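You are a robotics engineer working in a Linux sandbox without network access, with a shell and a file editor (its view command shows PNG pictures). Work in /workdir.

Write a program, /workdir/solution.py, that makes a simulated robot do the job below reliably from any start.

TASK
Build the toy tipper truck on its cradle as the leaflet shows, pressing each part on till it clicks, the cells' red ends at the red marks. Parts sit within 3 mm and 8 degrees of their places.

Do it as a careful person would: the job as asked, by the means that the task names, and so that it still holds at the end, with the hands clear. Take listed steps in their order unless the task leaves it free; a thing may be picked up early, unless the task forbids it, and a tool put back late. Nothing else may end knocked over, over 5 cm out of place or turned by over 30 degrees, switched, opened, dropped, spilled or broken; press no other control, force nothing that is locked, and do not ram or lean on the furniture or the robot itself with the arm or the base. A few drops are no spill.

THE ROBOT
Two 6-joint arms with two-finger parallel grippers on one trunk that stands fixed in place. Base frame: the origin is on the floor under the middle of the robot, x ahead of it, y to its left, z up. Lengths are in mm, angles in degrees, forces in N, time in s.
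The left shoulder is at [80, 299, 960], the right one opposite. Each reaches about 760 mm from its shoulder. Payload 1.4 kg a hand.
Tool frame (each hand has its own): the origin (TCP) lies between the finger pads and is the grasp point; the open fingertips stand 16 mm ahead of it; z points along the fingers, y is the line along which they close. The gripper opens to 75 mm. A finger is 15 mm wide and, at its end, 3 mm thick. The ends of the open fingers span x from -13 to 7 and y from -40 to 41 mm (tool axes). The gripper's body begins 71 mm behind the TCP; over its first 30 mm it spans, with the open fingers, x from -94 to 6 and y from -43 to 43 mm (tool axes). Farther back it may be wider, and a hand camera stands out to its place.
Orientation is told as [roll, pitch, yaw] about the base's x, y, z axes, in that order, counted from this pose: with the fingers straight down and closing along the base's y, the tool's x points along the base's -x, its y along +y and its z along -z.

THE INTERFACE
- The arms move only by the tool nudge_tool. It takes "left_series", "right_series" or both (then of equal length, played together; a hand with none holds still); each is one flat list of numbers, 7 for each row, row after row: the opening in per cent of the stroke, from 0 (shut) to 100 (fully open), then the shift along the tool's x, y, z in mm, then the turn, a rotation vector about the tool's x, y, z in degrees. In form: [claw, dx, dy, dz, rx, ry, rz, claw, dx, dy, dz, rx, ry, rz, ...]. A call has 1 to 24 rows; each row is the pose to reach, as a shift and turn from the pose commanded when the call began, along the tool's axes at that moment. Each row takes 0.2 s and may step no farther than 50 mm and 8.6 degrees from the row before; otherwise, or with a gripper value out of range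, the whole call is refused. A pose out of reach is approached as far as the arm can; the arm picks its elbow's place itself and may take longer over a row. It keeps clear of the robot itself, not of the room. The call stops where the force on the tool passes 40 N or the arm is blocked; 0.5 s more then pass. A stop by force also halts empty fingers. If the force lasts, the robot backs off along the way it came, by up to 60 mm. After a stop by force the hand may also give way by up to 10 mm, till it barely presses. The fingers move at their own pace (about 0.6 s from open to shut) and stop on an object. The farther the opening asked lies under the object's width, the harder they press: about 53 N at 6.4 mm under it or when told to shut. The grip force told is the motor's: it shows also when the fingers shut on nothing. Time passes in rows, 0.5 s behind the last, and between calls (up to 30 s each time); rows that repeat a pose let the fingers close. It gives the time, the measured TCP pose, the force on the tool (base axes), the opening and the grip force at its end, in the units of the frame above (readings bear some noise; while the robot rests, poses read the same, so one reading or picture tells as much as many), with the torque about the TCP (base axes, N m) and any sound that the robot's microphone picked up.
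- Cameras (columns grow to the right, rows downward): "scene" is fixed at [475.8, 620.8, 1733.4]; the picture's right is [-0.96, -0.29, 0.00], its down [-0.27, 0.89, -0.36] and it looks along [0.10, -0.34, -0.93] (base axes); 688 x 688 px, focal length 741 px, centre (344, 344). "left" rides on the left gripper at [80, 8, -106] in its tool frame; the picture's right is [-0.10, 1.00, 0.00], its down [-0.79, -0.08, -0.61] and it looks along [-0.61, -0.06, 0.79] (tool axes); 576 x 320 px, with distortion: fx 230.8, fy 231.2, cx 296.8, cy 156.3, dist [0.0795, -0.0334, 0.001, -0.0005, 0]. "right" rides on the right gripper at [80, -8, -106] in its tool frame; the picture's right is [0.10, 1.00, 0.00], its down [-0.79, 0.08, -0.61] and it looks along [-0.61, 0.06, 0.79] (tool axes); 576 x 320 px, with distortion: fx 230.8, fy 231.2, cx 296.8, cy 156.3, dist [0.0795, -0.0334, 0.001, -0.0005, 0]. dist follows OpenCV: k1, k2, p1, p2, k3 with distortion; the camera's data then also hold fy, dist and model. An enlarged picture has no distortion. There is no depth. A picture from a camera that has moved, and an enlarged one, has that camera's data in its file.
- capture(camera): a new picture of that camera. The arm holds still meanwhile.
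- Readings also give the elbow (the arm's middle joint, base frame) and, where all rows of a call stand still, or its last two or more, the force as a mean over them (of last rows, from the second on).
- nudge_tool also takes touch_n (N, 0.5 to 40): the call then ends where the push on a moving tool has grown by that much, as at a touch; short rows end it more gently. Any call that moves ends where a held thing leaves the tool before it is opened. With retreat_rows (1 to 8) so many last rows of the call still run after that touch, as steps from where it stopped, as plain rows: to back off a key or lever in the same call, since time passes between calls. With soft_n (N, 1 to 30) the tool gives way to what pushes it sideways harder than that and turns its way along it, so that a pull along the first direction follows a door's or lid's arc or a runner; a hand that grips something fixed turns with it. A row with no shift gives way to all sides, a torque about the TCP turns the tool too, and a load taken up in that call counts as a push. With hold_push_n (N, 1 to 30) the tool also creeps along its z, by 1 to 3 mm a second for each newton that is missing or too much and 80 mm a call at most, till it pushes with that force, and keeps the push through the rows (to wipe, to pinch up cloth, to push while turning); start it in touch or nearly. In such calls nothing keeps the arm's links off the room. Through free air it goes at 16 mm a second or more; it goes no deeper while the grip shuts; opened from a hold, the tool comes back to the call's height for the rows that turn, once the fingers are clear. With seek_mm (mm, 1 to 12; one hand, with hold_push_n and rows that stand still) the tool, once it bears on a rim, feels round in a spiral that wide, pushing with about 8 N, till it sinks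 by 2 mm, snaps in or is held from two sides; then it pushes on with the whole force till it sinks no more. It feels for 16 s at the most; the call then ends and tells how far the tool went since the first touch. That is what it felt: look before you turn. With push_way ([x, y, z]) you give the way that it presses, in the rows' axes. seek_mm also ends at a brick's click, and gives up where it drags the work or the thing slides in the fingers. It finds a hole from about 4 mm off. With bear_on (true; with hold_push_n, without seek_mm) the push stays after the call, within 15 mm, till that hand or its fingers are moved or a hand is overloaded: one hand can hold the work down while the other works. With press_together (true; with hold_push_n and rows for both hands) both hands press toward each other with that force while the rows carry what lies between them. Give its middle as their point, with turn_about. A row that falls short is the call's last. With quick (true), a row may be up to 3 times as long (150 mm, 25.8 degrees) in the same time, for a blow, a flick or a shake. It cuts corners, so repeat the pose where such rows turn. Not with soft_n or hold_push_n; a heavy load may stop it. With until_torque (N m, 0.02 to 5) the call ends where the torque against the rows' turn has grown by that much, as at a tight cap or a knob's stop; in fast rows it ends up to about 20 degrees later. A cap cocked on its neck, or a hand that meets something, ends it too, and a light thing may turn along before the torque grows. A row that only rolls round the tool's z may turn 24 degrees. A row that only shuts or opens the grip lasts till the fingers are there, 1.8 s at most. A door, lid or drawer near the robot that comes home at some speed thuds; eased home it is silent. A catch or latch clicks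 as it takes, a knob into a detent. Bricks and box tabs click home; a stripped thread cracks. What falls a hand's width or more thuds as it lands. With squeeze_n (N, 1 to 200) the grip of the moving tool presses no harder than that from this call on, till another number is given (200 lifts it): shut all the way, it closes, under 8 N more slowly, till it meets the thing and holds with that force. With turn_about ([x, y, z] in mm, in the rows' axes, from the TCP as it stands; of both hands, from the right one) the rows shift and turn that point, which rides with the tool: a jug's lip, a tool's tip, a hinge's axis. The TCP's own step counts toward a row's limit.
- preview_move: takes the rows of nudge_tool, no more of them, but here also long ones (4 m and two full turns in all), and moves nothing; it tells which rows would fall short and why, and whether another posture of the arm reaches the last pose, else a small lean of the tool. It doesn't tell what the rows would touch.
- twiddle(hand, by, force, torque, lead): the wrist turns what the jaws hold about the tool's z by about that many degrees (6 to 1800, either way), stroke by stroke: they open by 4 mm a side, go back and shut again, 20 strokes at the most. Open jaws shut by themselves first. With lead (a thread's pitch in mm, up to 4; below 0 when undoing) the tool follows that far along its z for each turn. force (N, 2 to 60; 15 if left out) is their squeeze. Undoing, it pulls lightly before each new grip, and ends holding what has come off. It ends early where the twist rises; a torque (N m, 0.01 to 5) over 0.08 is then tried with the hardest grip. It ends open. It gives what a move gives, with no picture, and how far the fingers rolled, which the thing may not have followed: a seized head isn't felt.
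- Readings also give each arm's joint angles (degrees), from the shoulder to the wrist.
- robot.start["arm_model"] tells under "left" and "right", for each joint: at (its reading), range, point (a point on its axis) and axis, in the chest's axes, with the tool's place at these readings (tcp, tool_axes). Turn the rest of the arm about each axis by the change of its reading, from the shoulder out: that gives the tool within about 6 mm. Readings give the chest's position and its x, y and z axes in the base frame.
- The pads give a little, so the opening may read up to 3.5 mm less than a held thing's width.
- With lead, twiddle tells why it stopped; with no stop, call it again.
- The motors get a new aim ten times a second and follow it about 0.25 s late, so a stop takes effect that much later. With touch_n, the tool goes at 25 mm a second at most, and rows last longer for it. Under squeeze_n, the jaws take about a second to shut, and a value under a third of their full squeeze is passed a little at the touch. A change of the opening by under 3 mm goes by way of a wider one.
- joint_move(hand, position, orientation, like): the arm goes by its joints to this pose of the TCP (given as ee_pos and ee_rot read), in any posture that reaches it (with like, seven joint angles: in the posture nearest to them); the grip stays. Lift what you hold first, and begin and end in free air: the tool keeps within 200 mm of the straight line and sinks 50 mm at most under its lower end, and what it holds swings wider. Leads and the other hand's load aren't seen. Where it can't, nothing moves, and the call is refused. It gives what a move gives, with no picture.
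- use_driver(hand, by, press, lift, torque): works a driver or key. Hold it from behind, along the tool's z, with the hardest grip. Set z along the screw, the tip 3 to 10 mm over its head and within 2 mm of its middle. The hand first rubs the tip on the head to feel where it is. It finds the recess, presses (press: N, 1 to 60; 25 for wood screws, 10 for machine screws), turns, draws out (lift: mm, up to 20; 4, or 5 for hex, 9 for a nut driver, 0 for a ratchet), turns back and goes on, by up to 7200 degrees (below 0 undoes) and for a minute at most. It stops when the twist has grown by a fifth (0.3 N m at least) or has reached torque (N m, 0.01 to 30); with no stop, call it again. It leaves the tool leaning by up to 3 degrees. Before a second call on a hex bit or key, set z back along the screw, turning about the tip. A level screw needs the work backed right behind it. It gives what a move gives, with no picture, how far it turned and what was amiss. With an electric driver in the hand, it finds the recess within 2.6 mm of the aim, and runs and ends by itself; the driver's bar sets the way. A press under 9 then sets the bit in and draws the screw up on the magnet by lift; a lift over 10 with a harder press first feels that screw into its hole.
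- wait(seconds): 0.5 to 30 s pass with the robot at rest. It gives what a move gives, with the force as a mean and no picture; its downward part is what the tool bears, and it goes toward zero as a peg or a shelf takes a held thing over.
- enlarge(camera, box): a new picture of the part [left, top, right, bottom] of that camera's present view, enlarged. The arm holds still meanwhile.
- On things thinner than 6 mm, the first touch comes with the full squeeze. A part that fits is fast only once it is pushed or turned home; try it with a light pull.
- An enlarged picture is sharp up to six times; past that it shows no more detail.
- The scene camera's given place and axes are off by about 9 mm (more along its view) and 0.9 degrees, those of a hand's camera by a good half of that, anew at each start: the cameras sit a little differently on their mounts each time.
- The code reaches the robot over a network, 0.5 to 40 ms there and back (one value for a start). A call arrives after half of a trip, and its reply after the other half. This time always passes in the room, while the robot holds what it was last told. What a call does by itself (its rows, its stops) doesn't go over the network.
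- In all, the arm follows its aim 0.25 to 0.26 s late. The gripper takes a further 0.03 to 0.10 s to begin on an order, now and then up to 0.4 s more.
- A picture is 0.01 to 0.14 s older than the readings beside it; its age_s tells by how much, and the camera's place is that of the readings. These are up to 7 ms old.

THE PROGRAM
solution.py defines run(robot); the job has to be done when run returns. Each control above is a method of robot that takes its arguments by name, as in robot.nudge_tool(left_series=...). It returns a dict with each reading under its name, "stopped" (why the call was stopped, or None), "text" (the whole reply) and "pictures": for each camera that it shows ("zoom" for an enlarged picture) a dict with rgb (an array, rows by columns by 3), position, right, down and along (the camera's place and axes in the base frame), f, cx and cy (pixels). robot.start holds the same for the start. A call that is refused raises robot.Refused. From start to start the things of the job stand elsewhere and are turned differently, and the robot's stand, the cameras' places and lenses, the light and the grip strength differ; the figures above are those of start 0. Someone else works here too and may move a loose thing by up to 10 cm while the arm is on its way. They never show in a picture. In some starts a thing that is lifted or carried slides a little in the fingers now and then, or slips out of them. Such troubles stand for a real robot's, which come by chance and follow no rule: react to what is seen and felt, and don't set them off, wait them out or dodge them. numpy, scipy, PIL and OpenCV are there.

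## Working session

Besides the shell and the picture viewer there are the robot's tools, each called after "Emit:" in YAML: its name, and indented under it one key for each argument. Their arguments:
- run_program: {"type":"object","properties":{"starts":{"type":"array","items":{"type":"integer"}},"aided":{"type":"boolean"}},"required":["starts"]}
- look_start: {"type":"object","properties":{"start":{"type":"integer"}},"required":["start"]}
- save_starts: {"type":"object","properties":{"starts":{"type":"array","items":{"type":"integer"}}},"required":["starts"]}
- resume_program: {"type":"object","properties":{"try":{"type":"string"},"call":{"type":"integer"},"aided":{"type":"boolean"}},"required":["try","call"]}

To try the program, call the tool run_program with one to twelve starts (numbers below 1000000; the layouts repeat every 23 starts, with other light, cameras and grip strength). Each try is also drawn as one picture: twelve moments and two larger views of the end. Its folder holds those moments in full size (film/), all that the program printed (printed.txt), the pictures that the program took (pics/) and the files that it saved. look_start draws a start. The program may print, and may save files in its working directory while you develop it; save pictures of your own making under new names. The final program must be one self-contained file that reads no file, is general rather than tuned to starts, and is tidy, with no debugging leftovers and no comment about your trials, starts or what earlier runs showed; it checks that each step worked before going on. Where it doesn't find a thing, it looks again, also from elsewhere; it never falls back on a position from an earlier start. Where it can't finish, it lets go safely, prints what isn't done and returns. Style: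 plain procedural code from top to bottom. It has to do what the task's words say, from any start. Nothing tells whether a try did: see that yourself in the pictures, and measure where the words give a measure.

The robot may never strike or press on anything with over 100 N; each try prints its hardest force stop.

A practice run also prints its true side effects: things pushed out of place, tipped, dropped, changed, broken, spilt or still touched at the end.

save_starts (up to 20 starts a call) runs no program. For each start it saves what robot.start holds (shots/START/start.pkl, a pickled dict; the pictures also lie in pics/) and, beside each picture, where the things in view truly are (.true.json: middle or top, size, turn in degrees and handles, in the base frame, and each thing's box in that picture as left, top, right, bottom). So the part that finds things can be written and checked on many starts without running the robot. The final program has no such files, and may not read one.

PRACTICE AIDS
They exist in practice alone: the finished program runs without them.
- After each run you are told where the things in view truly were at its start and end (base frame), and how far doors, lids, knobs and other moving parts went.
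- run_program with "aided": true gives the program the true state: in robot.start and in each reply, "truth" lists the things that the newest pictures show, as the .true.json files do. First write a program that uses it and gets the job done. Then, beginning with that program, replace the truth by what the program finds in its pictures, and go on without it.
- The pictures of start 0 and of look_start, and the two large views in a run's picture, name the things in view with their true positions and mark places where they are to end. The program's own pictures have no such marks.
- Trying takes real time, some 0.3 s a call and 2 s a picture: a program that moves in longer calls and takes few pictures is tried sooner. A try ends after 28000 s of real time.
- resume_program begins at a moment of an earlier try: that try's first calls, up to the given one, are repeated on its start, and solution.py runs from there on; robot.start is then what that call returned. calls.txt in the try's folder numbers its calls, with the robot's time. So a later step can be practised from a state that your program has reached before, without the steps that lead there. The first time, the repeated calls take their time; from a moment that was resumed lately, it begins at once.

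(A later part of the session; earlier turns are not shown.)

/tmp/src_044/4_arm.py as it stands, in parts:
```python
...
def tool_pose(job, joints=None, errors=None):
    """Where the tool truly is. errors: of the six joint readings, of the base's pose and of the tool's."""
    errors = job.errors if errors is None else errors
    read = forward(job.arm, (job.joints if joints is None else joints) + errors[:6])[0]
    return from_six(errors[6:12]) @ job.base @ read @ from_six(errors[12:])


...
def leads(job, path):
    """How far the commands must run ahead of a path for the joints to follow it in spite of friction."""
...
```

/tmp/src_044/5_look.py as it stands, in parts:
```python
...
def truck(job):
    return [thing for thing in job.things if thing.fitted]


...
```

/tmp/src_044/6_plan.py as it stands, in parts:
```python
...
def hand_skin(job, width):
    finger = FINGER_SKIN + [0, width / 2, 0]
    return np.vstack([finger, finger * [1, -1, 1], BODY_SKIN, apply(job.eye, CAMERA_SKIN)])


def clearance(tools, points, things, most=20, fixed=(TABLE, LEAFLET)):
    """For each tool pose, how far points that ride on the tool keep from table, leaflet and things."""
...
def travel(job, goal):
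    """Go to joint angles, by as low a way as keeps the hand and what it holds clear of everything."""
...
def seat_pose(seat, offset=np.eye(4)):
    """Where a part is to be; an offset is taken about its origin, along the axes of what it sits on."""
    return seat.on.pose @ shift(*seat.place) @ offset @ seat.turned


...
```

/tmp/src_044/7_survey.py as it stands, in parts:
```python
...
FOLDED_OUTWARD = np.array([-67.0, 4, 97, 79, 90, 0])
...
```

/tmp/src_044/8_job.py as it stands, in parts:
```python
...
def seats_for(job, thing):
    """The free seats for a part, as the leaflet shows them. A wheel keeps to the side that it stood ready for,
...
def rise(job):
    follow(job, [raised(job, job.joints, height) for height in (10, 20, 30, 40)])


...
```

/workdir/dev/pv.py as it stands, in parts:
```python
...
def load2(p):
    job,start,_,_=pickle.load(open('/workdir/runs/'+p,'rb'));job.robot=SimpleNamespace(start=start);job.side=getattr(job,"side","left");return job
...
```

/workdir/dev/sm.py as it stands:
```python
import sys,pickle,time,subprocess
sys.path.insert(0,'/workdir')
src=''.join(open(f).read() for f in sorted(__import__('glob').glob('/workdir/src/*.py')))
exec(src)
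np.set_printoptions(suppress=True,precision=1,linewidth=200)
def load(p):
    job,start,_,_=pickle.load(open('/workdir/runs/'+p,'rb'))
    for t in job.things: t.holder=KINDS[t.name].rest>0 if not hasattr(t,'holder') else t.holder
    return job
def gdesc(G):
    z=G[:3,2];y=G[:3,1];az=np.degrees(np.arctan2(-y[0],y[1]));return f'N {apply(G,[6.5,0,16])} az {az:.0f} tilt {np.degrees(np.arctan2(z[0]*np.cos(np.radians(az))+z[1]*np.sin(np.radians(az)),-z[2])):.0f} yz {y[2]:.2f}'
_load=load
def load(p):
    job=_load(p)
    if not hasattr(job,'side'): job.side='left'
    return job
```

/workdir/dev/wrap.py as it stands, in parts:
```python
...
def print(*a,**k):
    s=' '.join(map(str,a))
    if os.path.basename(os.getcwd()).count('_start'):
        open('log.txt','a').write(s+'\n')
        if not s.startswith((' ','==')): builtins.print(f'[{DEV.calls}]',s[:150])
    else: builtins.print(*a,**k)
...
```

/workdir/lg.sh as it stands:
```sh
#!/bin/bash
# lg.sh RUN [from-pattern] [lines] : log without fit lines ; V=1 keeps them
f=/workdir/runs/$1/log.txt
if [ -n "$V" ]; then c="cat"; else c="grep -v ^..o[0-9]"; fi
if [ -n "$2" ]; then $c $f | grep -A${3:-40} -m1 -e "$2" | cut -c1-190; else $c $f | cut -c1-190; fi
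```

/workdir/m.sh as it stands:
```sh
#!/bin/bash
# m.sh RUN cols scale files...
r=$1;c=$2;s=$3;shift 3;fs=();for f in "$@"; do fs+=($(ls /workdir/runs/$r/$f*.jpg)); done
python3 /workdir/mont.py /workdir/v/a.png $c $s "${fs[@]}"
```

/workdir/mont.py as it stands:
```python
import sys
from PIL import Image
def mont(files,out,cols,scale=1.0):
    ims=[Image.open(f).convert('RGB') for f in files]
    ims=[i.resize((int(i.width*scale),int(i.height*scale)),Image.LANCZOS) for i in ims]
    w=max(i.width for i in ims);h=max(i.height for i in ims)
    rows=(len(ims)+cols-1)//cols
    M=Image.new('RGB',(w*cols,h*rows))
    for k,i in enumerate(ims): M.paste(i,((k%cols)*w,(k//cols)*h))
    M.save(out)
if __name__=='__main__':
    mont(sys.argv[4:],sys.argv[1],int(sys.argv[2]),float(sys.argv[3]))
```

```bash
cd /workdir; V=1 ./lg.sh 044_start69 "CK cover1" 150 | cut -c1-200; ls runs/044_start69 | head -30 | tr '\n' ' '; ls runs/044_start69/pics | tr '\n' ' '| cut -c1-1500
```

```text
== CK cover1 call 316 clock 469.1 real 800
 choose_grip[320] wheel at [188.8 -41.2  27.5] h 0 up [0. 0. 1.]: N [-0. -4. -5.] az 90 tilt 36 lie None 
  o127 locate share 0.56 n 239 d [-0.8  0.1  1.9 -0.6 -0.   0.2] 0.3s
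  o128 locate share 0.58 n 279 d [ 1.3 -0.7  1.5 -0.4 -0.1 -0.2] 0.3s
 grasp[330] True width 42.5 in hand [ 0.5 -0.  -1.   0.   0.  -0. ] q [ 28.9  31.7 116.5  -1.9  81.1 -12.3] 20s
  o129 locate share 0.56 n 323 d [ 0.  -0.   0.1 -0.4 -0.1 -0.1] 0.2s
  o130 locate share 0.57 n 321 d [-0.   0.1  0.1 -0.8 -0.6 -0.2] 0.3s
  o131 locate_hand share 0.34 n 995 d [-0.7  0.1  0.1  0.1 -0.3  0.2] 0.4s
  o132 locate_hand share 0.35 n 993 d [-0.5  0.2 -0.1  0.4 -0.3  0.3] 0.3s
  o133 locate_truck share 0.33 n 619 d [-0.2 -0.2  0.   0.   0.   0.1] 0.2s
  o134 locate share 0.57 n 323 d [-0.  -0.1 -0.  -0.3 -0.   0.1] 0.3s
  o135 locate share 0.56 n 321 d [-0.1  0.1 -0.1 -0.6 -0.5  0.3] 0.7s
  o136 locate_hand share 0.42 n 847 d [ 0.1  0.3 -0.1  0.1 -0.  -0. ] 0.3s
  o137 locate_truck share 0.37 n 454 d [-0.3  0.   0.  -0.  -0.  -0.2] 0.3s
  o138 locate share 0.54 n 305 d [ 0.   0.  -0.1 -0.3 -0.  -0.1] 0.5s
  o139 locate share 0.54 n 302 d [ 0.   0.4 -0.2 -0.8 -0.4 -0.2] 0.5s
  o140 locate_hand share 0.44 n 798 d [ 0.3  0.1 -0.1  0.  -0.1 -0.1] 0.4s
  o141 locate_truck share 0.38 n 411 d [-0.2  0.2 -0.  -0.  -0.  -0. ] 0.3s
 offer[340] 8 calls aside [0. 0. 0.] miss [ 0.2 -0.1  0.3  0.4 -0.1 -0. ] q [ 11.1  36.6 101.6  10.9  70.6 -27.7] 26s
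 press[343] F [ 0.   3.  -0.3] off [ 1.1  6.   1.6  0.9  0.4 -0.3] 
  [344] heard: snap
 press[344] F [ 0.   6.  -0.6] off [ 1.1  1.7  1.4  0.2 -0.   0.4] 
 press_home[344] clicked True 
== CK wheel1 call 347 clock 514.0 real 877
 choose_grip[351] wheel at [188.8  19.9  27.5] h -178 up [0. 0. 1.]: N [ 0.  -5.5 -5. ] az -90 tilt 48 lie None 
  o142 locate share 0.62 n 211 d [-1.1 -1.3  1.7  0.5  0.  -1.4] 0.3s
  o143 locate share 0.67 n 177 d [ 1.8 -0.1  1.1 -0.2 -0.1  0.1] 0.3s
 grasp[362] True width 42.6 in hand [-0.6  0.   0.5  0.   0.3 -0. ] q [ 29.8  39.1 113.  -19.6  78.7  -9. ] 23s
  o144 locate share 0.67 n 213 d [ 0.  -0.1  0.3 -0.1 -0.   0. ] 0.3s
  o145 locate share 0.67 n 213 d [ 0.  -0.3  0.3  0.3 -0.2  0.1] 0.5s
  o146 locate_hand share 0.46 n 1021 d [-1.  -0.6  0.3 -0.  -0.2  0.4] 0.4s
  o147 locate_truck share 0.50 n 857 d [-0.2 -0.1  0.   0.   0.   0.3] 0.2s
  o148 locate share 0.47 n 40 d [ 0. -0.  0. -0. -0.  0.] 0.2s
  o149 locate share 0.47 n 40 d [ 0.  -0.6  0.   0.1 -0.1 -0. ] 0.2s
  o150 locate_hand share 0.61 n 1386 d [-0.1 -0.1 -0.  -0.   0.   0.1] 0.3s
  o151 locate_truck share 0.62 n 1277 d [-0.   0.  -0.   0.   0.   0.1] 0.3s
  o152 locate share 0.39 n 36 d [ 0.  -0.  -0.1  0.   0.   0. ] 0.3s
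  o153 locate share 0.40 n 56 d [ 0.2 -0.2  0.2  2.1  0.1 -0.1] 0.3s
  o154 locate_hand share 0.57 n 1449 d [-1.7 -1.2  0.8 -0.   0.2  0.2] 0.4s
  o155 locate_truck share 0.64 n 1299 d [-0.1 -0.2  0.   0.   0.   0.1] 0.3s
  o156 locate_hand share 0.56 n 1413 d [ 0.4  0.1 -0.1 -0.   0.  -0.1] 0.5s
  o157 locate_truck share 0.60 n 1268 d [-0.  -0.1  0.  -0.  -0.  -0. ] 0.3s
 offer[380] 16 calls aside [0. 0. 0.] miss [-0.2  0.8  0.8  0.3  0.3 -0.3] q [  5.4  65.9  51.9  21.4  63.6 -28.2] 54s
 press[384] F [ 0.  -3.  -0.3] off [-1.  -6.5 -1.  -0.8 -0.2  0.4] 
 press[385] F [ 0.  -6.  -0.6] off [-1.4 -2.5 -0.7 -0.4  0.2  0.2] 
  [386] heard: snap
 press[386] F [  0. -10.  -1.] off [-1.6 -5.3 -2.1 -0.8  0.4 -0.3] 
 press_home[386] clicked True 
== CK wheel2 call 389 clock 576.2 real 991
  [390] heard: pop
 choose_grip[394] wheel at [269.2 -41.   27.5] h 0 up [0. 0. 1.]: N [-0. -4. -5.] az 90 tilt 32 lie None 
  o158 locate share 0.58 n 245 d [ 2.2 -0.   1.8 -0.8 -0.  -0.4] 0.3s
  o159 locate share 0.56 n 278 d [ 0.9 -0.7  1.  -0.3 -0.1 -0.1] 0.3s
 grasp[404] True width 42.4 in hand [-0.2  0.   0.   0.   0.5  0. ] q [ 41.1  30.3 116.7   1.6  88.2  -2.1] 19s
  o160 locate share 0.54 n 317 d [-0.1 -0.2 -0.1 -0.3 -0.  -0.1] 0.2s
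  o161 locate share 0.55 n 323 d [-0.1 -0.3 -0.1 -0.7 -0.5 -0.2] 0.3s
  o162 locate_hand share 0.23 n 911 d [ 0.4  0.2 -0.1  0.1 -0.  -0.1] 0.3s
  o163 locate_hand share 0.24 n 915 d [ 0.3  0.1 -0.5  0.4 -0.1 -0.1] 0.3s
  o164 locate_truck share 0.13 n 572 d [ 0.4  0.2 -0.  -0.  -0.  -0. ] 0.2s
  o165 locate share 0.55 n 316 d [-0.  -0.2  0.  -0.3 -0.   0.1] 0.2s
  o166 locate share 0.55 n 315 d [-0.1 -0.3  0.1 -0.4 -0.2  0.2] 0.3s
  o167 locate_hand share 0.26 n 863 d [ 0.3  0.7 -0.5  0.1  0.  -0.1] 0.2s
  o168 locate_hand share 0.28 n 865 d [ 0.1  0.7 -0.8  0.4 -0.  -0.3] 0.2s
  o169 locate_truck share 0.11 n 497 d [-0.2  0.1 -0.   0.   0.   0. ] 0.2s
  o170 locate share 0.54 n 300 d [ 0.  -0.1  0.1 -0.1 -0.   0. ] 0.2s
  o171 locate share 0.54 n 299 d [ 0.   0.   0.  -0.1 -0.2  0.1] 0.2s
  o172 locate_hand share 0.29 n 846 d [ 1.1  0.7 -0.5  0.   0.  -0.3] 0.2s
  o173 locate_hand share 0.31 n 859 d [ 0.9  0.1 -0.4  0.3  0.  -0.2] 0.2s
  o174 locate_truck share 0.09 n 470 d [ 0.2  0.2 -0.  -0.  -0.  -0.1] 0.2s
  o175 locate share 0.54 n 313 d [-0.  -0.  -0.  -0.1 -0.   0. ] 0.2s
  o176 locate share 0.55 n 311 d [-0.   0.2 -0.1 -0.1 -0.2  0. ] 0.3s
  o177 locate_hand share 0.32 n 827 d [-0.3  0.  -0.1  0.   0.1 -0. ] 0.3s
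  o178 locate_hand share 0.32 n 831 d [-0.3 -0.1 -0.1  0.1  0.1  0. ] 0.4s
  o179 locate_truck share 0.13 n 443 d [ 0.5  0.2 -0.   0.   0.   0.1] 0.5s
 offer[420] 14 calls aside [0. 0. 0.] miss [-0.2  0.6 -1.1  0.2  0.1  0.2] q [  0.3  54.5  66.3  35.   67.6 -38.8] 45s
 press[424] F [ 0.   3.  -0.3] off [-0.3  8.3  2.4  1.5  0.3 -0.4] 
 press[425] F [ 0.   6.  -0.6] off [ 0.   3.9  4.1  1.1  0.  -0.2] 
 press[426] F [ 0. 10. -1.] off [ 0.5  5.4  5.8  1.   0.1 -0.4] 
 press[427] F [ 0.  14.  -1.4] off [ 1.   6.7  7.7  1.2  0.2 -0.3] 
 press_home[427] clicked False 
  o180 locate share 0.58 n 187 d [-0. -0.  0. -0. -0. -0.] 0.3s
  o181 locate share 0.58 n 185 d [-0.   0.2 -0.1 -0.2 -0.4 -0.1] 0.3s
  o182 how_far_out share 0.28 n 739 d [ 1.9  3.8  2.9 -0.3  0.2  0.1] 0.5s
 how_far_out[428] 3.3 
  o183 locate_hand share 0.20 n 1279 d [-1.6 -0.7  0.3  0.   0.1  0.2] 0.7s
  o184 locate_hand share 0.20 n 1280 d [-1.5 -0.8  0.2  0.1  0.2  0.3] 0.4s
wheel: the truck doesn't show as it should
  o185 locate_hand share 0.17 n 415 d [-4.9 -1.   5.2  0.6  0.5  0.6] 0.4s
  o186 locate_hand share 0.16 n 613 d [ 0.2  8.6  9.   1.9  0.6 -0.4] 0.5s
wheel: the truck doesn't show as it should
  o187 locate_hand share 0.14 n 569 d [ 2.4  9.3  9.3  1.6  0.8 -0.6] 0.7s
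  o188 locate_hand share 0.16 n 567 d [ 1.6  9.5  9.   1.7  1.  -0.3] 0.4s
wheel: the truck doesn't show as it should
 choose_grip[450] wheel at [-60.9 -37.4  50.6] h 0 up [-0. -0.  1.]: N [-0. -4. -5.] az 90 tilt 32 lie None 
  o189 locate share 0.12 n 249 d [8.6 0.6 1.  0.1 0.  1.4] 0.4s
wheel: the wheel isn't where it was
 changes [5051, 2237, 2046]
 spot_fallen[462] ['0.58 [-62.  61.  59.] [0.  0.5 0.9]', '0.52 [-55.  72.  23.] [-0.   0.3  1. ]']
 spot_fallen[463] ['1.27 [-68. -71.   8.] [0. 1. 0.]', '1.26 [-68. -71.   8.] [0. 1. 0.]']
 spot_fallen[464] ['0.66 [276. -46.  26.] [0.1 0.7 0.7]', '0.60 [275. -66.  27.] [0.  0.7 0.7]']
  o190 locate_hand share 0.18 n 1162 d [ 0.2 -0.5 -0.4  0.4 -0.1  0.4] 0.7s
  o191 locate_hand share 0.22 n 1162 d [ 1.4 -1.9 -0.2  0.7  0.3  1.3] 0.5s
 look_over N [-63.3 -71.3  60.1] az 131 tilt 45
 spot_fallen[470] ['1.25 [-68. -71.   8.] [0. 1. 0.]', '1.25 [-68. -71.   8.] [0. 1. 0.]']
  o0 second 1.05 [-68. -71.   8.] [0. 1. 0.] h 132
  o0 second 1.04 [-68. -71.   8.] [0. 1. 0.] h -48
  o0 second 1.02 [-68. -71.   8.] [0. 1. 0.] h -108
  o0 second 1.01 [-68. -71.   8.] [0. 1. 0.] h 72
  o0 second 1.01 [-68. -71.   8.] [0. 1. 0.] h -0
  o0 second 1.07 [-68. -71.   8.] [0. 1. 0.] h -168
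  o0 second 1.01 [-68. -71.   8.] [0. 1. 0.] h -0
  o0 second 0.32 [-69. -50.  22.] [0. 0. 1.] h 128
  o0 second 1.04 [-68. -71.   8.] [0. 1. 0.] h -48
  o0 second 1.04 [-68. -71.   8.] [0. 1. 0.] h 96
  o0 second 1.02 [-68. -71.   8.] [0. 1. 0.] h -108
  o0 second 1.07 [-68. -71.   8.] [0. 1. 0.] h 156
  o0 second 1.01 [-68. -71.   8.] [0. 1. 0.] h -0
  o0 second 1.08 [-68. -71.   8.] [0. 1. 0.] h 48
 make_sure[470] 2.32 [-68. -71.   8.] up [0. 1. 0.] 23s
  SEEK[470] wheel lost False at [-68.4 -70.9   8.2] up [-0.  1.  0.] h -138 68s TRUE []
== CK seek470 call 470 clock 703.2 real 1207
 choose_grip[470] wheel at [-68.4 -70.9   8.2] h -138 up [-0.  1.  0.]: W N [-66.9 -72.6   9.3] az 132 tilt 36 lie (90, 0) 
  o192 locate share 0.65 n 188 d [ 0.5 -1.4  1.  -0.7  0.  -0. ] 0.3s
  o193 locate share 0.70 n 202 d [ 1.3  1.   0.4 -0.5 -0.1  0. ] 0.3s
  o194 locate share 0.68 n 204 d [ 0.5  0.2  0.3  0.1 -0.  -0. ] 0.9s
 grasp[482] True width 42.0 in hand [-0.5  0.  -0.7  0.  -0.1  0. ] q [ 3.1 50.1 86.7  8.5 90.3  0.4] 26s
  o195 locate share 0.67 n 235 d [-0.2  0.2  0.1 -0.   0.   0. ] 0.2s
  o196 locate share 0.67 n 236 d [-0.3  0.3  0.1  0.1  0.1  0.2] 0.3s
  o197 locate share 0.68 n 235 d [-0.1 -0.  -0.  -0.1  0.1  0. ] 0.2s
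  o198 locate share 0.67 n 236 d [-0.2 -0.1 -0.1 -0.1  0.2  0.3] 0.4s
 go_in[492] off [0.7 1.1 1.6] 
 press[493] F [ 0.  0. -2.] off [ 0.3  1.1  1.5  0.1 -0.1 -0.1] 
 set_down[496] (90, 0) tool N [  74.8 -180.4   52.5] az -138 tilt 36 34s
 choose_grip[496] wheel at [  73.9 -183.4    8.2] h -48 up [0. 1. 0.]: W N [  80.  -177.9   17.8] az -138 tilt -42 lie (0, 0) 
  o199 locate share 0.69 n 178 d [-0.5 -0.8  3.3  0.  -0.   0. ] 0.3s
  o200 locate share 0.70 n 179 d [ 0.5  0.3  3.2 -0.  -0.1  0. ] 0.3s
 grasp[507] True width 42.0 in hand [ 0.5  0.   0.6 -0.   0.2  0. ] q [-15.5  53.4  96.   47.1  51.   66.2] 19s
  o201 locate share 0.73 n 194 d [ 0.4  0.3  0.1  0.  -0.1  0. ] 0.1s
  o202 locate share 0.74 n 194 d [ 0.3  0.3 -0.   0.1 -0.8  0.2] 0.2s
  o203 locate share 0.72 n 187 d [-0.2 -0.1 -0.   0.   0.1  0. ] 0.2s
  o204 locate share 0.75 n 187 d [-0.5 -0.2 -0.   0.5 -0.3  0.3] 0.2s
 go_in[516] off [ 0.6 -0.8  1.4] 
 press[517] F [ 0.  0. -2.] off [-0.5 -1.1  1.1  0.1  0.4  0. ] 
 set_down[520] (0, 0) tool N [  80.7 -179.4   58.3] az -150 tilt 49 32s
 choose_grip[520] wheel at [  73.9 -183.4   22. ] h -60 up [0. 0. 1.]: N [-0. -4. -5.] az 90 tilt 32 lie None 
  o205 locate share 0.55 n 242 d [-1.6 -2.1  1.6  0.1 -0.1  1.8] 0.3s
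  o206 locate share 0.55 n 273 d [ 1.1 -0.9  1.3 -0.   0.2 -0.2] 0.8s
 grasp[532] True width 42.6 in hand [-1.4  0.  -0.7  0.   0.1  0. ] q [  -1.8   39.1  101.2   50.5   59.4 -107.5] 27s
  o207 locate share 0.56 n 316 d [-0.2 -0.1  0.3 -0.1  0.1  0. ] 0.2s
  o208 locate share 0.57 n 315 d [-0.5 -0.3  0.4 -0.   0.4  0.1] 0.3s
  o209 locate_hand share 0.27 n 864 d [-0.  -0.1 -0.1  0.3 -0.2 -0. ] 0.8s
calls.txt ch0242.jpg ch0461.jpg ch0581.jpg ch0694.jpg ck_axle1.pkl ck_cell1.pkl ck_cell2.pkl ck_chassis1.pkl ck_cover1.pkl ck_gearbox1.pkl ck_ready.pkl ck_seek249.pkl ck_seek470.pkl ck_seek600.pkl ck_seek707.pkl ck_wheel1.pkl ck_wheel2.pkl film film.png log.txt ms0249.jpg ms0249.pk ms0470.jpg ms0470.pk ms0589.jpg ms0589.pk ms0595.jpg ms0595.pk ms0702.jpg 000_left.json 000_left.png 000_right.json 000_right.png 000_scene.json 000_scene.png 004_scene.json 004_scene.png 006_zoom.json 006_zoom.png 012_zoom.json 012_zoom.png 013_zoom.json 013_zoom.png 014_zoom.json 014_zoom.png 015_zoom.json 015_zoom.png 016_zoom.json 016_zoom.png 018_zoom.json 018_zoom.png 019_zoom.json 019_zoom.png 020_zoom.json 020_zoom.png 021_zoom.json 021_zoom.png 023_zoom.json 023_zoom.png 024_zoom.json 024_zoom.png 025_zoom.json 025_zoom.png 026_zoom.json 026_zoom.png 028_zoom.json 028_zoom.png 029_zoom.json 029_zoom.png 035_zoom.json 035_zoom.png 037_zoom.json 037_zoom.png 039_zoom.json 039_zoom.png 043_zoom.json 043_zoom.png 046_zoom.json 046_zoom.png 050_zoom.json 050_zoom.png 053_zoom.json 053_zoom.png 058_zoom.json 058_zoom.png 064_zoom.json 064_zoom.png 069_zoom.json 069_zoom.png 073_zoom.json 073_zoom.png 079_zoom.json 079_zoom.png 080_zoom.json 080_zoom.png 086_zoom.json 086_zoom.png 091_zoom.json 091_zoom.png 097_zoom.json 097_zoom.png 098_zoom.json 098_zoom.png 103_zoom.json 103_zoom.png 109_zoom.json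 109_zoom.png 114_zoom.json 114_zoom.png 117_zoom.json 117_zoom.png 123_zoom.json 123_zoom.png 124_zoom.json 124_zoom.png 128_zoom.json 128_zoom.png 139_zoom.json 139_zoom.png 140_zoom.json 140_zoom.png 157_zoom.json 157_zoom.png 162_zoom.json 162_zoom.png 165_zoom.json 165_zoom.png 169_zoom.json 169_zoom.png 174_zoom.json 174_zoom.png 190_zoom.json 190_zoom.png 194_zoom.json 194_zoom.png 197_zoom.json 197_zoom.png 203_zoom.json 203_zoom.png 204_zoom.
```

```bash
cd /workdir; sed -n 340,430p runs/044_start69/calls.txt | cut -c1-200; ls runs/044_start69/pics | awk -F_ '$1>=336 && $1<=440' | grep png | tr '\n' ' '
```

```text
340 504.6 s enlarge
341 507.6 s nudge_tool
342 509.3 s nudge_tool
343 510.0 s nudge_tool
344 510.8 s nudge_tool
345 511.7 s nudge_tool
346 512.7 s nudge_tool
347 514.0 s nudge_tool
348 518.6 s nudge_tool
349 520.1 s nudge_tool
350 520.8 s joint_move
351 520.9 s enlarge
352 522.1 s nudge_tool
353 526.7 s nudge_tool
354 529.2 s nudge_tool
355 530.1 s nudge_tool
356 530.9 s joint_move
357 530.9 s enlarge
358 532.0 s nudge_tool
359 534.1 s nudge_tool
360 536.3 s nudge_tool
361 536.3 s enlarge
362 538.0 s nudge_tool
363 539.0 s nudge_tool
364 539.0 s enlarge
365 540.6 s nudge_tool
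366 545.0 s nudge_tool
367 546.0 s nudge_tool
368 546.7 s joint_move
369 546.8 s enlarge
370 547.6 s enlarge
371 550.6 s nudge_tool
372 552.3 s nudge_tool
373 554.1 s nudge_tool
374 555.8 s nudge_tool
375 555.8 s enlarge
376 558.9 s nudge_tool
377 560.6 s nudge_tool
378 562.3 s nudge_tool
379 564.1 s nudge_tool
380 564.1 s enlarge
381 566.9 s nudge_tool
382 568.6 s nudge_tool
383 570.4 s nudge_tool
384 571.2 s nudge_tool
385 572.0 s nudge_tool
386 572.7 s nudge_tool
387 573.6 s nudge_tool
388 574.9 s nudge_tool
389 576.2 s nudge_tool
390 580.8 s nudge_tool
391 582.8 s nudge_tool
392 583.7 s nudge_tool
393 584.4 s joint_move
394 584.5 s enlarge
395 585.7 s nudge_tool
396 590.3 s nudge_tool
397 593.2 s nudge_tool
398 594.0 s joint_move
399 594.0 s enlarge
400 595.1 s nudge_tool
401 597.2 s nudge_tool
402 599.3 s nudge_tool
403 599.4 s enlarge
404 601.2 s nudge_tool
405 602.1 s nudge_tool
406 602.2 s enlarge
407 604.1 s nudge_tool
408 608.3 s nudge_tool
409 609.4 s nudge_tool
410 610.1 s joint_move
411 610.2 s enlarge
412 611.3 s enlarge
413 614.5 s nudge_tool
414 616.2 s nudge_tool
415 616.2 s enlarge
416 619.4 s nudge_tool
417 621.1 s nudge_tool
418 622.9 s nudge_tool
419 624.6 s nudge_tool
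420 624.6 s enlarge
421 628.0 s nudge_tool
422 629.8 s nudge_tool
423 631.5 s nudge_tool
424 632.2 s nudge_tool
425 633.0 s nudge_tool
426 633.7 s nudge_tool
427 634.4 s nudge_tool
428 634.5 s enlarge
429 636.6 s nudge_tool
430 637.7 s nudge_tool
338_zoom.png 344_zoom.png 345_zoom.png 348_zoom.png 351_zoom.png 361_zoom.png 366_zoom.png 370_zoom.png 373_zoom.png 378_zoom.png 379_zoom.png 382_zoom.png 393_zoom.png 400_zoom.png 404_zoom.png 407_zoom.png 412_zoom.png 413_zoom.png 419_zoom.png 424_zoom.png 438_zoom.png 
```

```bash
cd /workdir; ./m.sh 044_start69 3 0.8 o146 o156 o162 o172 o182 o183; python3 - <<'E'
import cv2,numpy as np
p='/workdir/runs/044_start69/pics/'
ims=[cv2.imread(p+n+'_zoom.png') for n in ('351','400')]
print([i.shape for i in ims])
E
```

```text
[(320, 576, 3), (320, 576, 3)]
```

View /workdir/v/a.png

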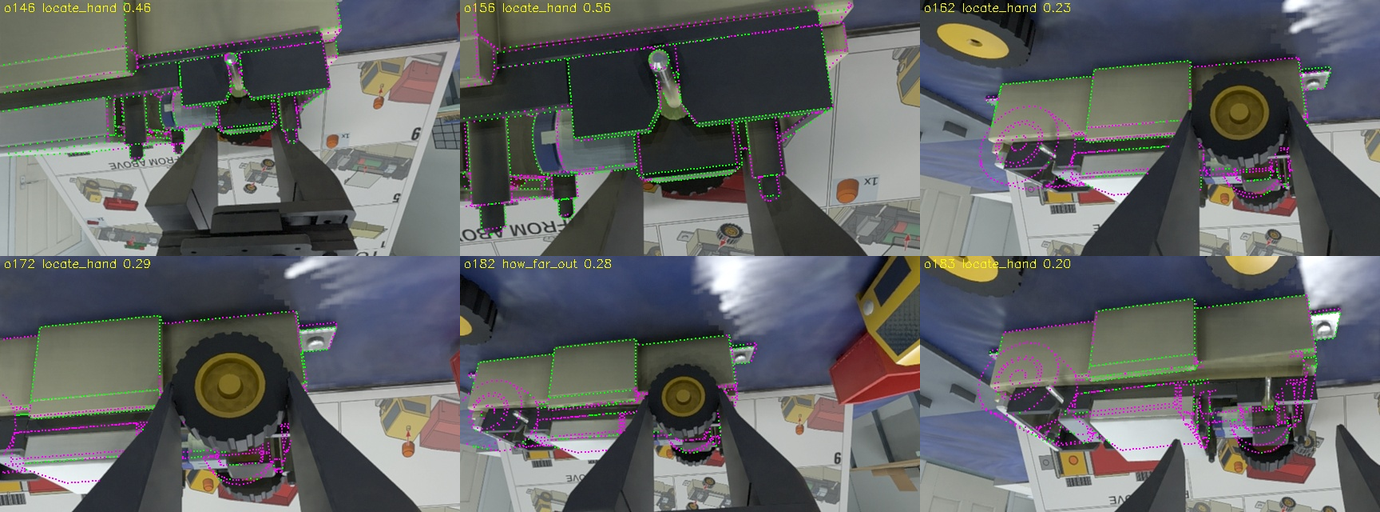

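```bash
cd /workdir; cat dev/pv.py | head -60; cat > /tmp/p1.py <<'E'
exec(open('/workdir/dev/pv.py').read())
job=load2('044_start69/ck_wheel2.pkl')
print(job.joints, job.command, job.width, job.errors)
print(tool_pose(job))
rec=[]
def follow(job,path,**o):
    cmd=path+leads(job,path)
    last=job.joints
    for q in path:
        for qq in np.linspace(last,q,4)[1:]:
            t=tool_pose(job,qq)
            print(qq, t[:3,3], (t@job.eye)[:3,3], [ (th.name,round(float(clearance(t[None],hand_skin(job,job.width),[th],30,[])[0]),1)) for th in truck(job) if clearance(t[None],hand_skin(job,job.width),[th],30,[])[0]<30])
        last=q
    job.joints=path[-1];job.command=cmd[-1]
    print('--')
def jump(job,j): pass
travel(job,FOLDED_OUTWARD)
E
python3 /tmp/p1.py | head -50; ls runs/044_start69/film
```

```text
exec(open('/workdir/dev/sm.py').read())
import json,glob,os
from PIL import Image
def load2(p):
    job,start,_,_=pickle.load(open('/workdir/runs/'+p,'rb'));job.robot=SimpleNamespace(start=start);job.side=getattr(job,"side","left");return job
def picmap(run):
    c=[int(l.split()[0]) for l in open(f'/workdir/runs/{run}/calls.txt') if 'enlarge' in l]
    p=sorted(glob.glob(f'/workdir/runs/{run}/pics/*_zoom.png'),key=lambda f:int(os.path.basename(f).split('_')[0]))
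    return dict(zip(c,p))
def getview(job,f,width=60,side='left'):
    d=json.load(open(f[:-3]+'json'));d['rgb']=np.array(Image.open(f).convert('RGB'))
    scene=d['rgb'].shape[0]==d['rgb'].shape[1]
    v=make_view(d,job.balance['scene' if scene else [k for k in job.balance if k!='scene'][0]])
    if scene: v.pose=job.scene;v.hand=(hand_shape(width),shift(0,0,-900));v.blockers=[];return v
    st=job.robot.start
    eye0=inv(shift(*st[side+'_ee_pos'])@turn(*st[side+'_ee_rot'])@turn(y=180))@make_view(st['pictures'][side]).pose
    read=v.pose@inv(eye0)
    near=np.array([0.,40,70,40,90,0]);o=read[:3,3]-150*read[:3,2]-job.arm.points[0];near[0]=-np.degrees(np.arctan2(o[1],o[0]))*job.arm.axes[0,2]*-1
    job.joints=solve(job.arm,read,near)[0];tool=tool_pose(job)
    v.pose=tool@job.eye;v.hand=(hand_shape(width),tool);v.blockers=[v.hand];return v
def draw(view,form,pose,k=1):
    im=(255*(view.rgb/255.)**.7).astype(np.uint8);im=cv2.resize(im,None,fx=k,fy=k,interpolation=cv2.INTER_CUBIC)
    p,a=visible_edges(form,pose,view)
    px,an=image_edges(view,apply(pose,p),a@pose[:3,:3].T);n,m,ap=match_edges(view,px,an)
    for q,ok in zip(px*k,(abs(m)<1)&(ap<2.5)):
        x,y=int(q[0]),int(q[1]);im[y:y+2,x:x+2]=(0,255,0) if ok else (255,0,255)
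    return im[...,::-1]
def grid(ims,cols,name='/workdir/v/a.png'):
    h=max(i.shape[0] for i in ims);w=max(i.shape[1] for i in ims)
    ims=[np.pad(i,((0,h-i.shape[0]),(0,w-i.shape[1]),(0,0))) for i in ims];ims+=[np.zeros_like(ims[0])]*(-len(ims)%cols)
    cv2.imwrite(name,np.vstack([np.hstack(ims[k:k+cols]) for k in range(0,len(ims),cols)]))
[ 15.4  55.4  50.6  46.7 130.8  51.4] [ 15.4  54.5  50.1  47.  130.8  51.1] 74.9 [ 0.1  0.9 -0.3 -0.8 -0.8 -0.9  9.2 -1.4 10.8 -0.5  0.6  0.1  0.1  0.4 -1.1 -0.1  0.2  0. ]
[[  0.7   0.   -0.7 -55.8]
 [ -0.   -1.   -0.  -18.8]
 [ -0.7   0.   -0.7 144. ]
 [  0.    0.    0.    1. ]]
[ 14.4  54.8  51.2  47.1 130.3  50.8] [-61.1 -26.6 145.7] [ 76.8 -29.9 157.7] []
[ 13.5  54.2  51.7  47.5 129.8  50.2] [-66.1 -34.6 147.3] [ 71.6 -37.  160.7] []
[ 12.5  53.6  52.3  47.9 129.4  49.6] [-71.  -42.6 149. ] [ 66.6 -44.1 163.7] []
[ 11.5  52.9  52.8  48.2 128.9  49. ] [-75.7 -50.8 150.7] [ 61.7 -51.2 166.7] []
[ 10.6  52.3  53.4  48.6 128.4  48.4] [-80.2 -58.9 152.3] [ 57.1 -58.5 169.7] []
[  9.6  51.7  53.9  49.  127.9  47.8] [-84.6 -67.2 154. ] [ 52.5 -65.8 172.8] []
[  8.6  51.1  54.4  49.4 127.4  47.2] [-88.7 -75.4 155.6] [ 48.2 -73.1 175.8] []
[  7.7  50.5  55.   49.8 127.   46.6] [-92.6 -83.8 157.3] [ 44.  -80.5 178.8] []
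[  6.7  49.9  55.5  50.1 126.5  46. ] [-96.4 -92.2 158.9] [ 40.  -87.9 181.8] []
[  5.8  49.3  56.1  50.5 126.   45.4] [-100.  -100.6  160.6] [ 36.2 -95.4 184.9] []
[  4.8  48.7  56.6  50.9 125.5  44.8] [-103.3 -109.   162.2] [  32.5 -103.   187.9] []
[  3.8  48.1  57.1  51.3 125.1  44.2] [-106.5 -117.5  163.8] [  29.  -110.5  190.9] []
[  2.9  47.5  57.7  51.6 124.6  43.5] [-109.5 -126.   165.5] [  25.7 -118.1  194. ] []
[  1.9  46.9  58.2  52.  124.1  42.9] [-112.3 -134.6  167.1] [  22.5 -125.7  197. ] []
[  0.9  46.3  58.8  52.4 123.6  42.3] [-114.9 -143.1  168.7] [  19.5 -133.4  200.1] []
[ -0.   45.7  59.3  52.8 123.2  41.7] [-117.4 -151.7  170.3] [  16.7 -141.   203.1] []
[ -1.   45.1  59.9  53.1 122.7  41.1] [-119.6 -160.3  171.9] [  14.  -148.7  206.1] []
[ -2.   44.5  60.4  53.5 122.2  40.5] [-121.6 -168.9  173.6] [  11.5 -156.4  209.2] []
[ -2.9  43.9  60.9  53.9 121.7  39.9] [-123.5 -177.4  175.2] [   9.2 -164.1  212.2] []
[ -3.9  43.3  61.5  54.3 121.2  39.3] [-125.2 -186.   176.8] [   7.  -171.8  215.2] []
[ -4.8  42.7  62.   54.7 120.8  38.7] [-126.7 -194.6  178.4] [   5.  -179.5  218.2] []
[ -5.8  42.1  62.6  55.  120.3  38.1] [-128.  -203.1  179.9] [   3.2 -187.2  221.2] []
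[ -6.8  41.5  63.1  55.4 119.8  37.5] [-129.1 -211.7  181.5] [   1.5 -194.9  224.2] []
[ -7.7  40.9  63.7  55.8 119.3  36.9] [-130.  -220.2  183.1] [  -0.  -202.6  227.2] []
[ -8.7  40.3  64.2  56.2 118.9  36.3] [-130.7 -228.7  184.7] [  -1.3 -210.2  230.2] []
[ -9.7  39.7  64.7  56.5 118.4  35.7] [-131.3 -237.1  186.2] [  -2.5 -217.9  233.2] []
[-10.6  39.1  65.3  56.9 117.9  35.1] [-131.7 -245.6  187.8] [  -3.5 -225.5  236.1] []
[-11.6  38.5  65.8  57.3 117.4  34.5] [-131.9 -253.9  189.3] [  -4.4 -233.1  239.1] []
[-12.6  37.9  66.4  57.7 117.   33.9] [-131.9 -262.3  190.8] [  -5.1 -240.7  242. ] []
[-13.5  37.3  66.9  58.1 116.5  33.3] [-131.7 -270.6  192.4] [  -5.7 -248.3  244.9] []
[-14.5  36.7  67.4  58.4 116.   32.7] [-131.4 -278.8  193.9] [  -6.  -255.8  247.8] []
[-15.4  36.1  68.   58.8 115.5  32.1] [-130.9 -287.   195.4] [  -6.3 -263.3  250.7] []
[-16.4  35.5  68.5  59.2 115.   31.5] [-130.2 -295.1  196.9] [  -6.4 -270.7  253.6] []
[-17.4  34.9  69.1  59.6 114.6  30.9] [-129.4 -303.1  198.4] [  -6.3 -278.1  256.4] []
[-18.3  34.3  69.6  59.9 114.1  30.3] [-128.4 -311.1  199.9] [  -6.1 -285.5  259.3] []
[-19.3  33.7  70.2  60.3 113.6  29.7] [-127.2 -319.   201.3] [  -5.7 -292.8  262.1] []
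[-20.3  33.1  70.7  60.7 113.1  29.1] [-125.9 -326.9  202.8] [  -5.2 -300.   264.9] []
[-21.2  32.5  71.2  61.1 112.7  28.5] [-124.4 -334.6  204.2] [  -4.5 -307.2  267.7] []
[-22.2  31.9  71.8  61.5 112.2  27.9] [-122.8 -342.3  205.7] [  -3.7 -314.4  270.5] []
[-23.2  31.3  72.3  61.8 111.7  27.3] [-121.  -349.9  207.1] [  -2.8 -321.4  273.2] []
[-24.1  30.7  72.9  62.2 111.2  26.7] [-119.1 -357.4  208.5] [  -1.7 -328.4  275.9] []
[-25.1  30.1  73.4  62.6 110.8  26.1] [-117.  -364.8  209.9] [  -0.5 -335.4  278.6] []
[-26.   29.5  74.   63.  110.3  25.5] [-114.7 -372.2  211.3] [   0.8 -342.3  281.3] []
[-27.   28.9  74.5  63.3 109.8  24.9] [-112.4 -379.4  212.7] [   2.3 -349.1  283.9] []
[-28.   28.3  75.   63.7 109.3  24.3] [-109.9 -386.5  214.1] [   3.9 -355.8  286.6] []
00_0s.png
01_39s.png
02_97s.png
03_139s.png
04_195s.png
05_272s.png
06_426s.png
07_586s.png
08_727s.png
09_854s.png
10_1057s.png
11_1217s.png
```

```bash
cd /workdir; cat > /tmp/p1.py <<'E'
exec(open('/workdir/dev/pv.py').read())
job=load2('044_start69/ck_wheel1.pkl')
w=[t for t in job.things if t.name=='wheel' and not t.fitted and abs(t.pose[0,3]-188)<5][0]
s=seats_for(job,w)[0]; print(s.place)
w.pose=seat_pose(s);w.fitted=True
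job.joints=np.array([5.4,65.9,51.9,21.4,63.6,-28.2]);job.command=job.joints;job.width=52
print(tool_pose(job), tool_pose(job)@job.eye)
def follow(job,path,**o):
    path=np.array(path)
    cmd=path+leads(job,path)
    last=job.joints
    for q in path:
        for qq in np.linspace(last,q,3)[1:]:
            t=tool_pose(job,qq)
            print(qq, t[:3,3], (t@job.eye)[:3,3], [ (th.name,round(float(clearance(t[None],hand_skin(job,job.width),[th],30,[])[0]),1)) for th in truck(job) if clearance(t[None],hand_skin(job,job.width),[th],30,[])[0]<30])
        last=q
    job.joints=path[-1];job.command=cmd[-1]
    print('--')
def jump(job,j): pass
rise(job)
travel(job,FOLDED_OUTWARD)
E
python3 /tmp/p1.py | head -44|cut -c1-220; python3 mont.py v/a.png 2 1 runs/044_start69/film/06_426s.png runs/044_start69/film/07_586s.png
```

```text
(-62, 37, 10)
[[ -0.   -1.   -0.  -64.1]
 [ -0.7  -0.    0.7  46. ]
 [ -0.7   0.   -0.7  60.9]
 [  0.    0.    0.    1. ]] [[ -1.    0.1   0.  -66.9]
 [  0.1   0.1   1.  -92. ]
 [  0.1   1.   -0.1  72. ]
 [  0.    0.    0.    1. ]]
[  5.4  65.5  51.6  22.1  63.6 -28.2] [-64.1  46.   65.9] [-67.  -91.9  77. ] [('cradle', 15.9), ('chassis', 4.2), ('gearbox', 21.6), ('cell', 18.6), ('cover', 10.3), ('wheel', 2.9)]
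[  5.4  65.   51.3  22.9  63.6 -28.2] [-64.1  46.   70.9] [-66.9 -92.   82. ] [('cradle', 19.7), ('chassis', 8.1), ('gearbox', 25.3), ('cell', 22.3), ('cover', 13.6), ('wheel', 4.1)]
[  5.4  64.6  50.9  23.7  63.6 -28.2] [-64.1  46.   75.9] [-67.  -91.9  87. ] [('cradle', 23.5), ('chassis', 11.9), ('gearbox', 27.2), ('cell', 26.2), ('cover', 17.2), ('wheel', 5.2)]
[  5.4  64.2  50.5  24.5  63.6 -28.2] [-64.1  46.   80.9] [-66.9 -92.   92. ] [('cradle', 27.3), ('chassis', 15.6), ('gearbox', 29.4), ('cover', 20.7), ('wheel', 6.7)]
[  5.4  63.9  50.   25.3  63.6 -28.2] [-64.1  46.   85.9] [-67.  -91.9  97. ] [('chassis', 19.6), ('cover', 24.1), ('wheel', 9.1)]
[  5.4  63.5  49.6  26.1  63.6 -28.2] [-64.1  46.   90.9] [-66.9 -92.  102. ] [('chassis', 23.4), ('cover', 27.6), ('wheel', 11.9)]
[  5.4  63.2  49.   27.   63.6 -28.2] [-64.1  46.   95.9] [-67.  -91.9 107. ] [('chassis', 27.4), ('wheel', 15.4)]
[  5.4  62.9  48.5  27.8  63.6 -28.2] [-64.1  46.  100.9] [-66.9 -92.  112. ] [('wheel', 19.6)]
--
[  4.   61.9  49.3  28.8  64.1 -27.7] [-73.5  33.4 104.3] [ -71.7 -104.4  117.2] [('wheel', 18.3)]
[  2.7  60.8  50.2  29.7  64.5 -27.2] [-82.5  20.5 107.7] [ -76.1 -116.9  122.5] [('wheel', 19.9)]
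[  1.4  59.7  51.1  30.6  65.  -26.7] [-91.    7.5 111.1] [ -80.  -129.5  127.7] [('gearbox', 29.0), ('wheel', 25.7)]
[  0.1  58.6  52.   31.6  65.5 -26.2] [-99.   -5.8 114.5] [ -83.4 -142.1  133. ] [('chassis', 24.9)]
[ -1.2  57.6  52.9  32.5  66.  -25.7] [-106.5  -19.3  117.8] [ -86.5 -154.7  138.2] [('chassis', 28.3)]
[ -2.5  56.5  53.8  33.4  66.5 -25.2] [-113.6  -32.9  121.2] [ -89.1 -167.3  143.5] []
[ -3.8  55.4  54.6  34.3  66.9 -24.6] [-120.1  -46.7  124.6] [ -91.3 -179.9  148.8] []
[ -5.2  54.4  55.5  35.3  67.4 -24.1] [-126.2  -60.7  127.9] [ -93.  -192.4  154. ] []
[ -6.5  53.3  56.4  36.2  67.9 -23.6] [-131.8  -74.7  131.2] [ -94.3 -205.   159.3] []
[ -7.8  52.2  57.3  37.1  68.4 -23.1] [-136.8  -88.9  134.5] [ -95.2 -217.4  164.5] []
[ -9.1  51.1  58.2  38.1  68.9 -22.6] [-141.4 -103.1  137.8] [ -95.7 -229.8  169.8] []
[-10.4  50.1  59.1  39.   69.3 -22.1] [-145.4 -117.4  141.1] [ -95.8 -242.   175. ] []
[-11.7  49.   59.9  39.9  69.8 -21.6] [-148.9 -131.7  144.4] [ -95.4 -254.2  180.2] []
[-13.1  47.9  60.8  40.9  70.3 -21. ] [-152.  -146.1  147.6] [ -94.7 -266.2  185.4] []
[-14.4  46.9  61.7  41.8  70.8 -20.5] [-154.5 -160.4  150.8] [ -93.6 -278.2  190.6] []
[-15.7  45.8  62.6  42.7  71.3 -20. ] [-156.5 -174.8  154. ] [ -92.1 -289.9  195.7] []
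[-17.   44.7  63.5  43.6  71.7 -19.5] [-158.1 -189.1  157.2] [ -90.2 -301.5  200.8] []
[-18.3  43.6  64.3  44.6  72.2 -19. ] [-159.1 -203.4  160.3] [ -88.  -313.   205.9] []
[-19.6  42.6  65.2  45.5  72.7 -18.5] [-159.7 -217.6  163.5] [ -85.4 -324.2  211. ] []
[-21.   41.5  66.1  46.4  73.2 -18. ] [-159.7 -231.7  166.6] [ -82.4 -335.2  216.1] []
[-22.3  40.4  67.   47.4  73.7 -17.5] [-159.3 -245.7  169.6] [ -79.1 -346.1  221.1] []
[-23.6  39.4  67.9  48.3  74.1 -16.9] [-158.4 -259.6  172.7] [ -75.5 -356.7  226.1] []
[-24.9  38.3  68.8  49.2  74.6 -16.4] [-157.1 -273.4  175.7] [ -71.6 -367.1  231. ] []
[-26.2  37.2  69.6  50.2  75.1 -15.9] [-155.3 -287.   178.7] [ -67.3 -377.2  235.9] []
[-27.5  36.1  70.5  51.1  75.6 -15.4] [-153.  -300.5  181.6] [ -62.8 -387.1  240.8] []
[-28.8  35.1  71.4  52.   76.1 -14.9] [-150.3 -313.7  184.5] [ -58.  -396.8  245.6] []
[-30.2  34.   72.3  53.   76.5 -14.4] [-147.2 -326.8  187.4] [ -52.9 -406.2  250.4] []
```

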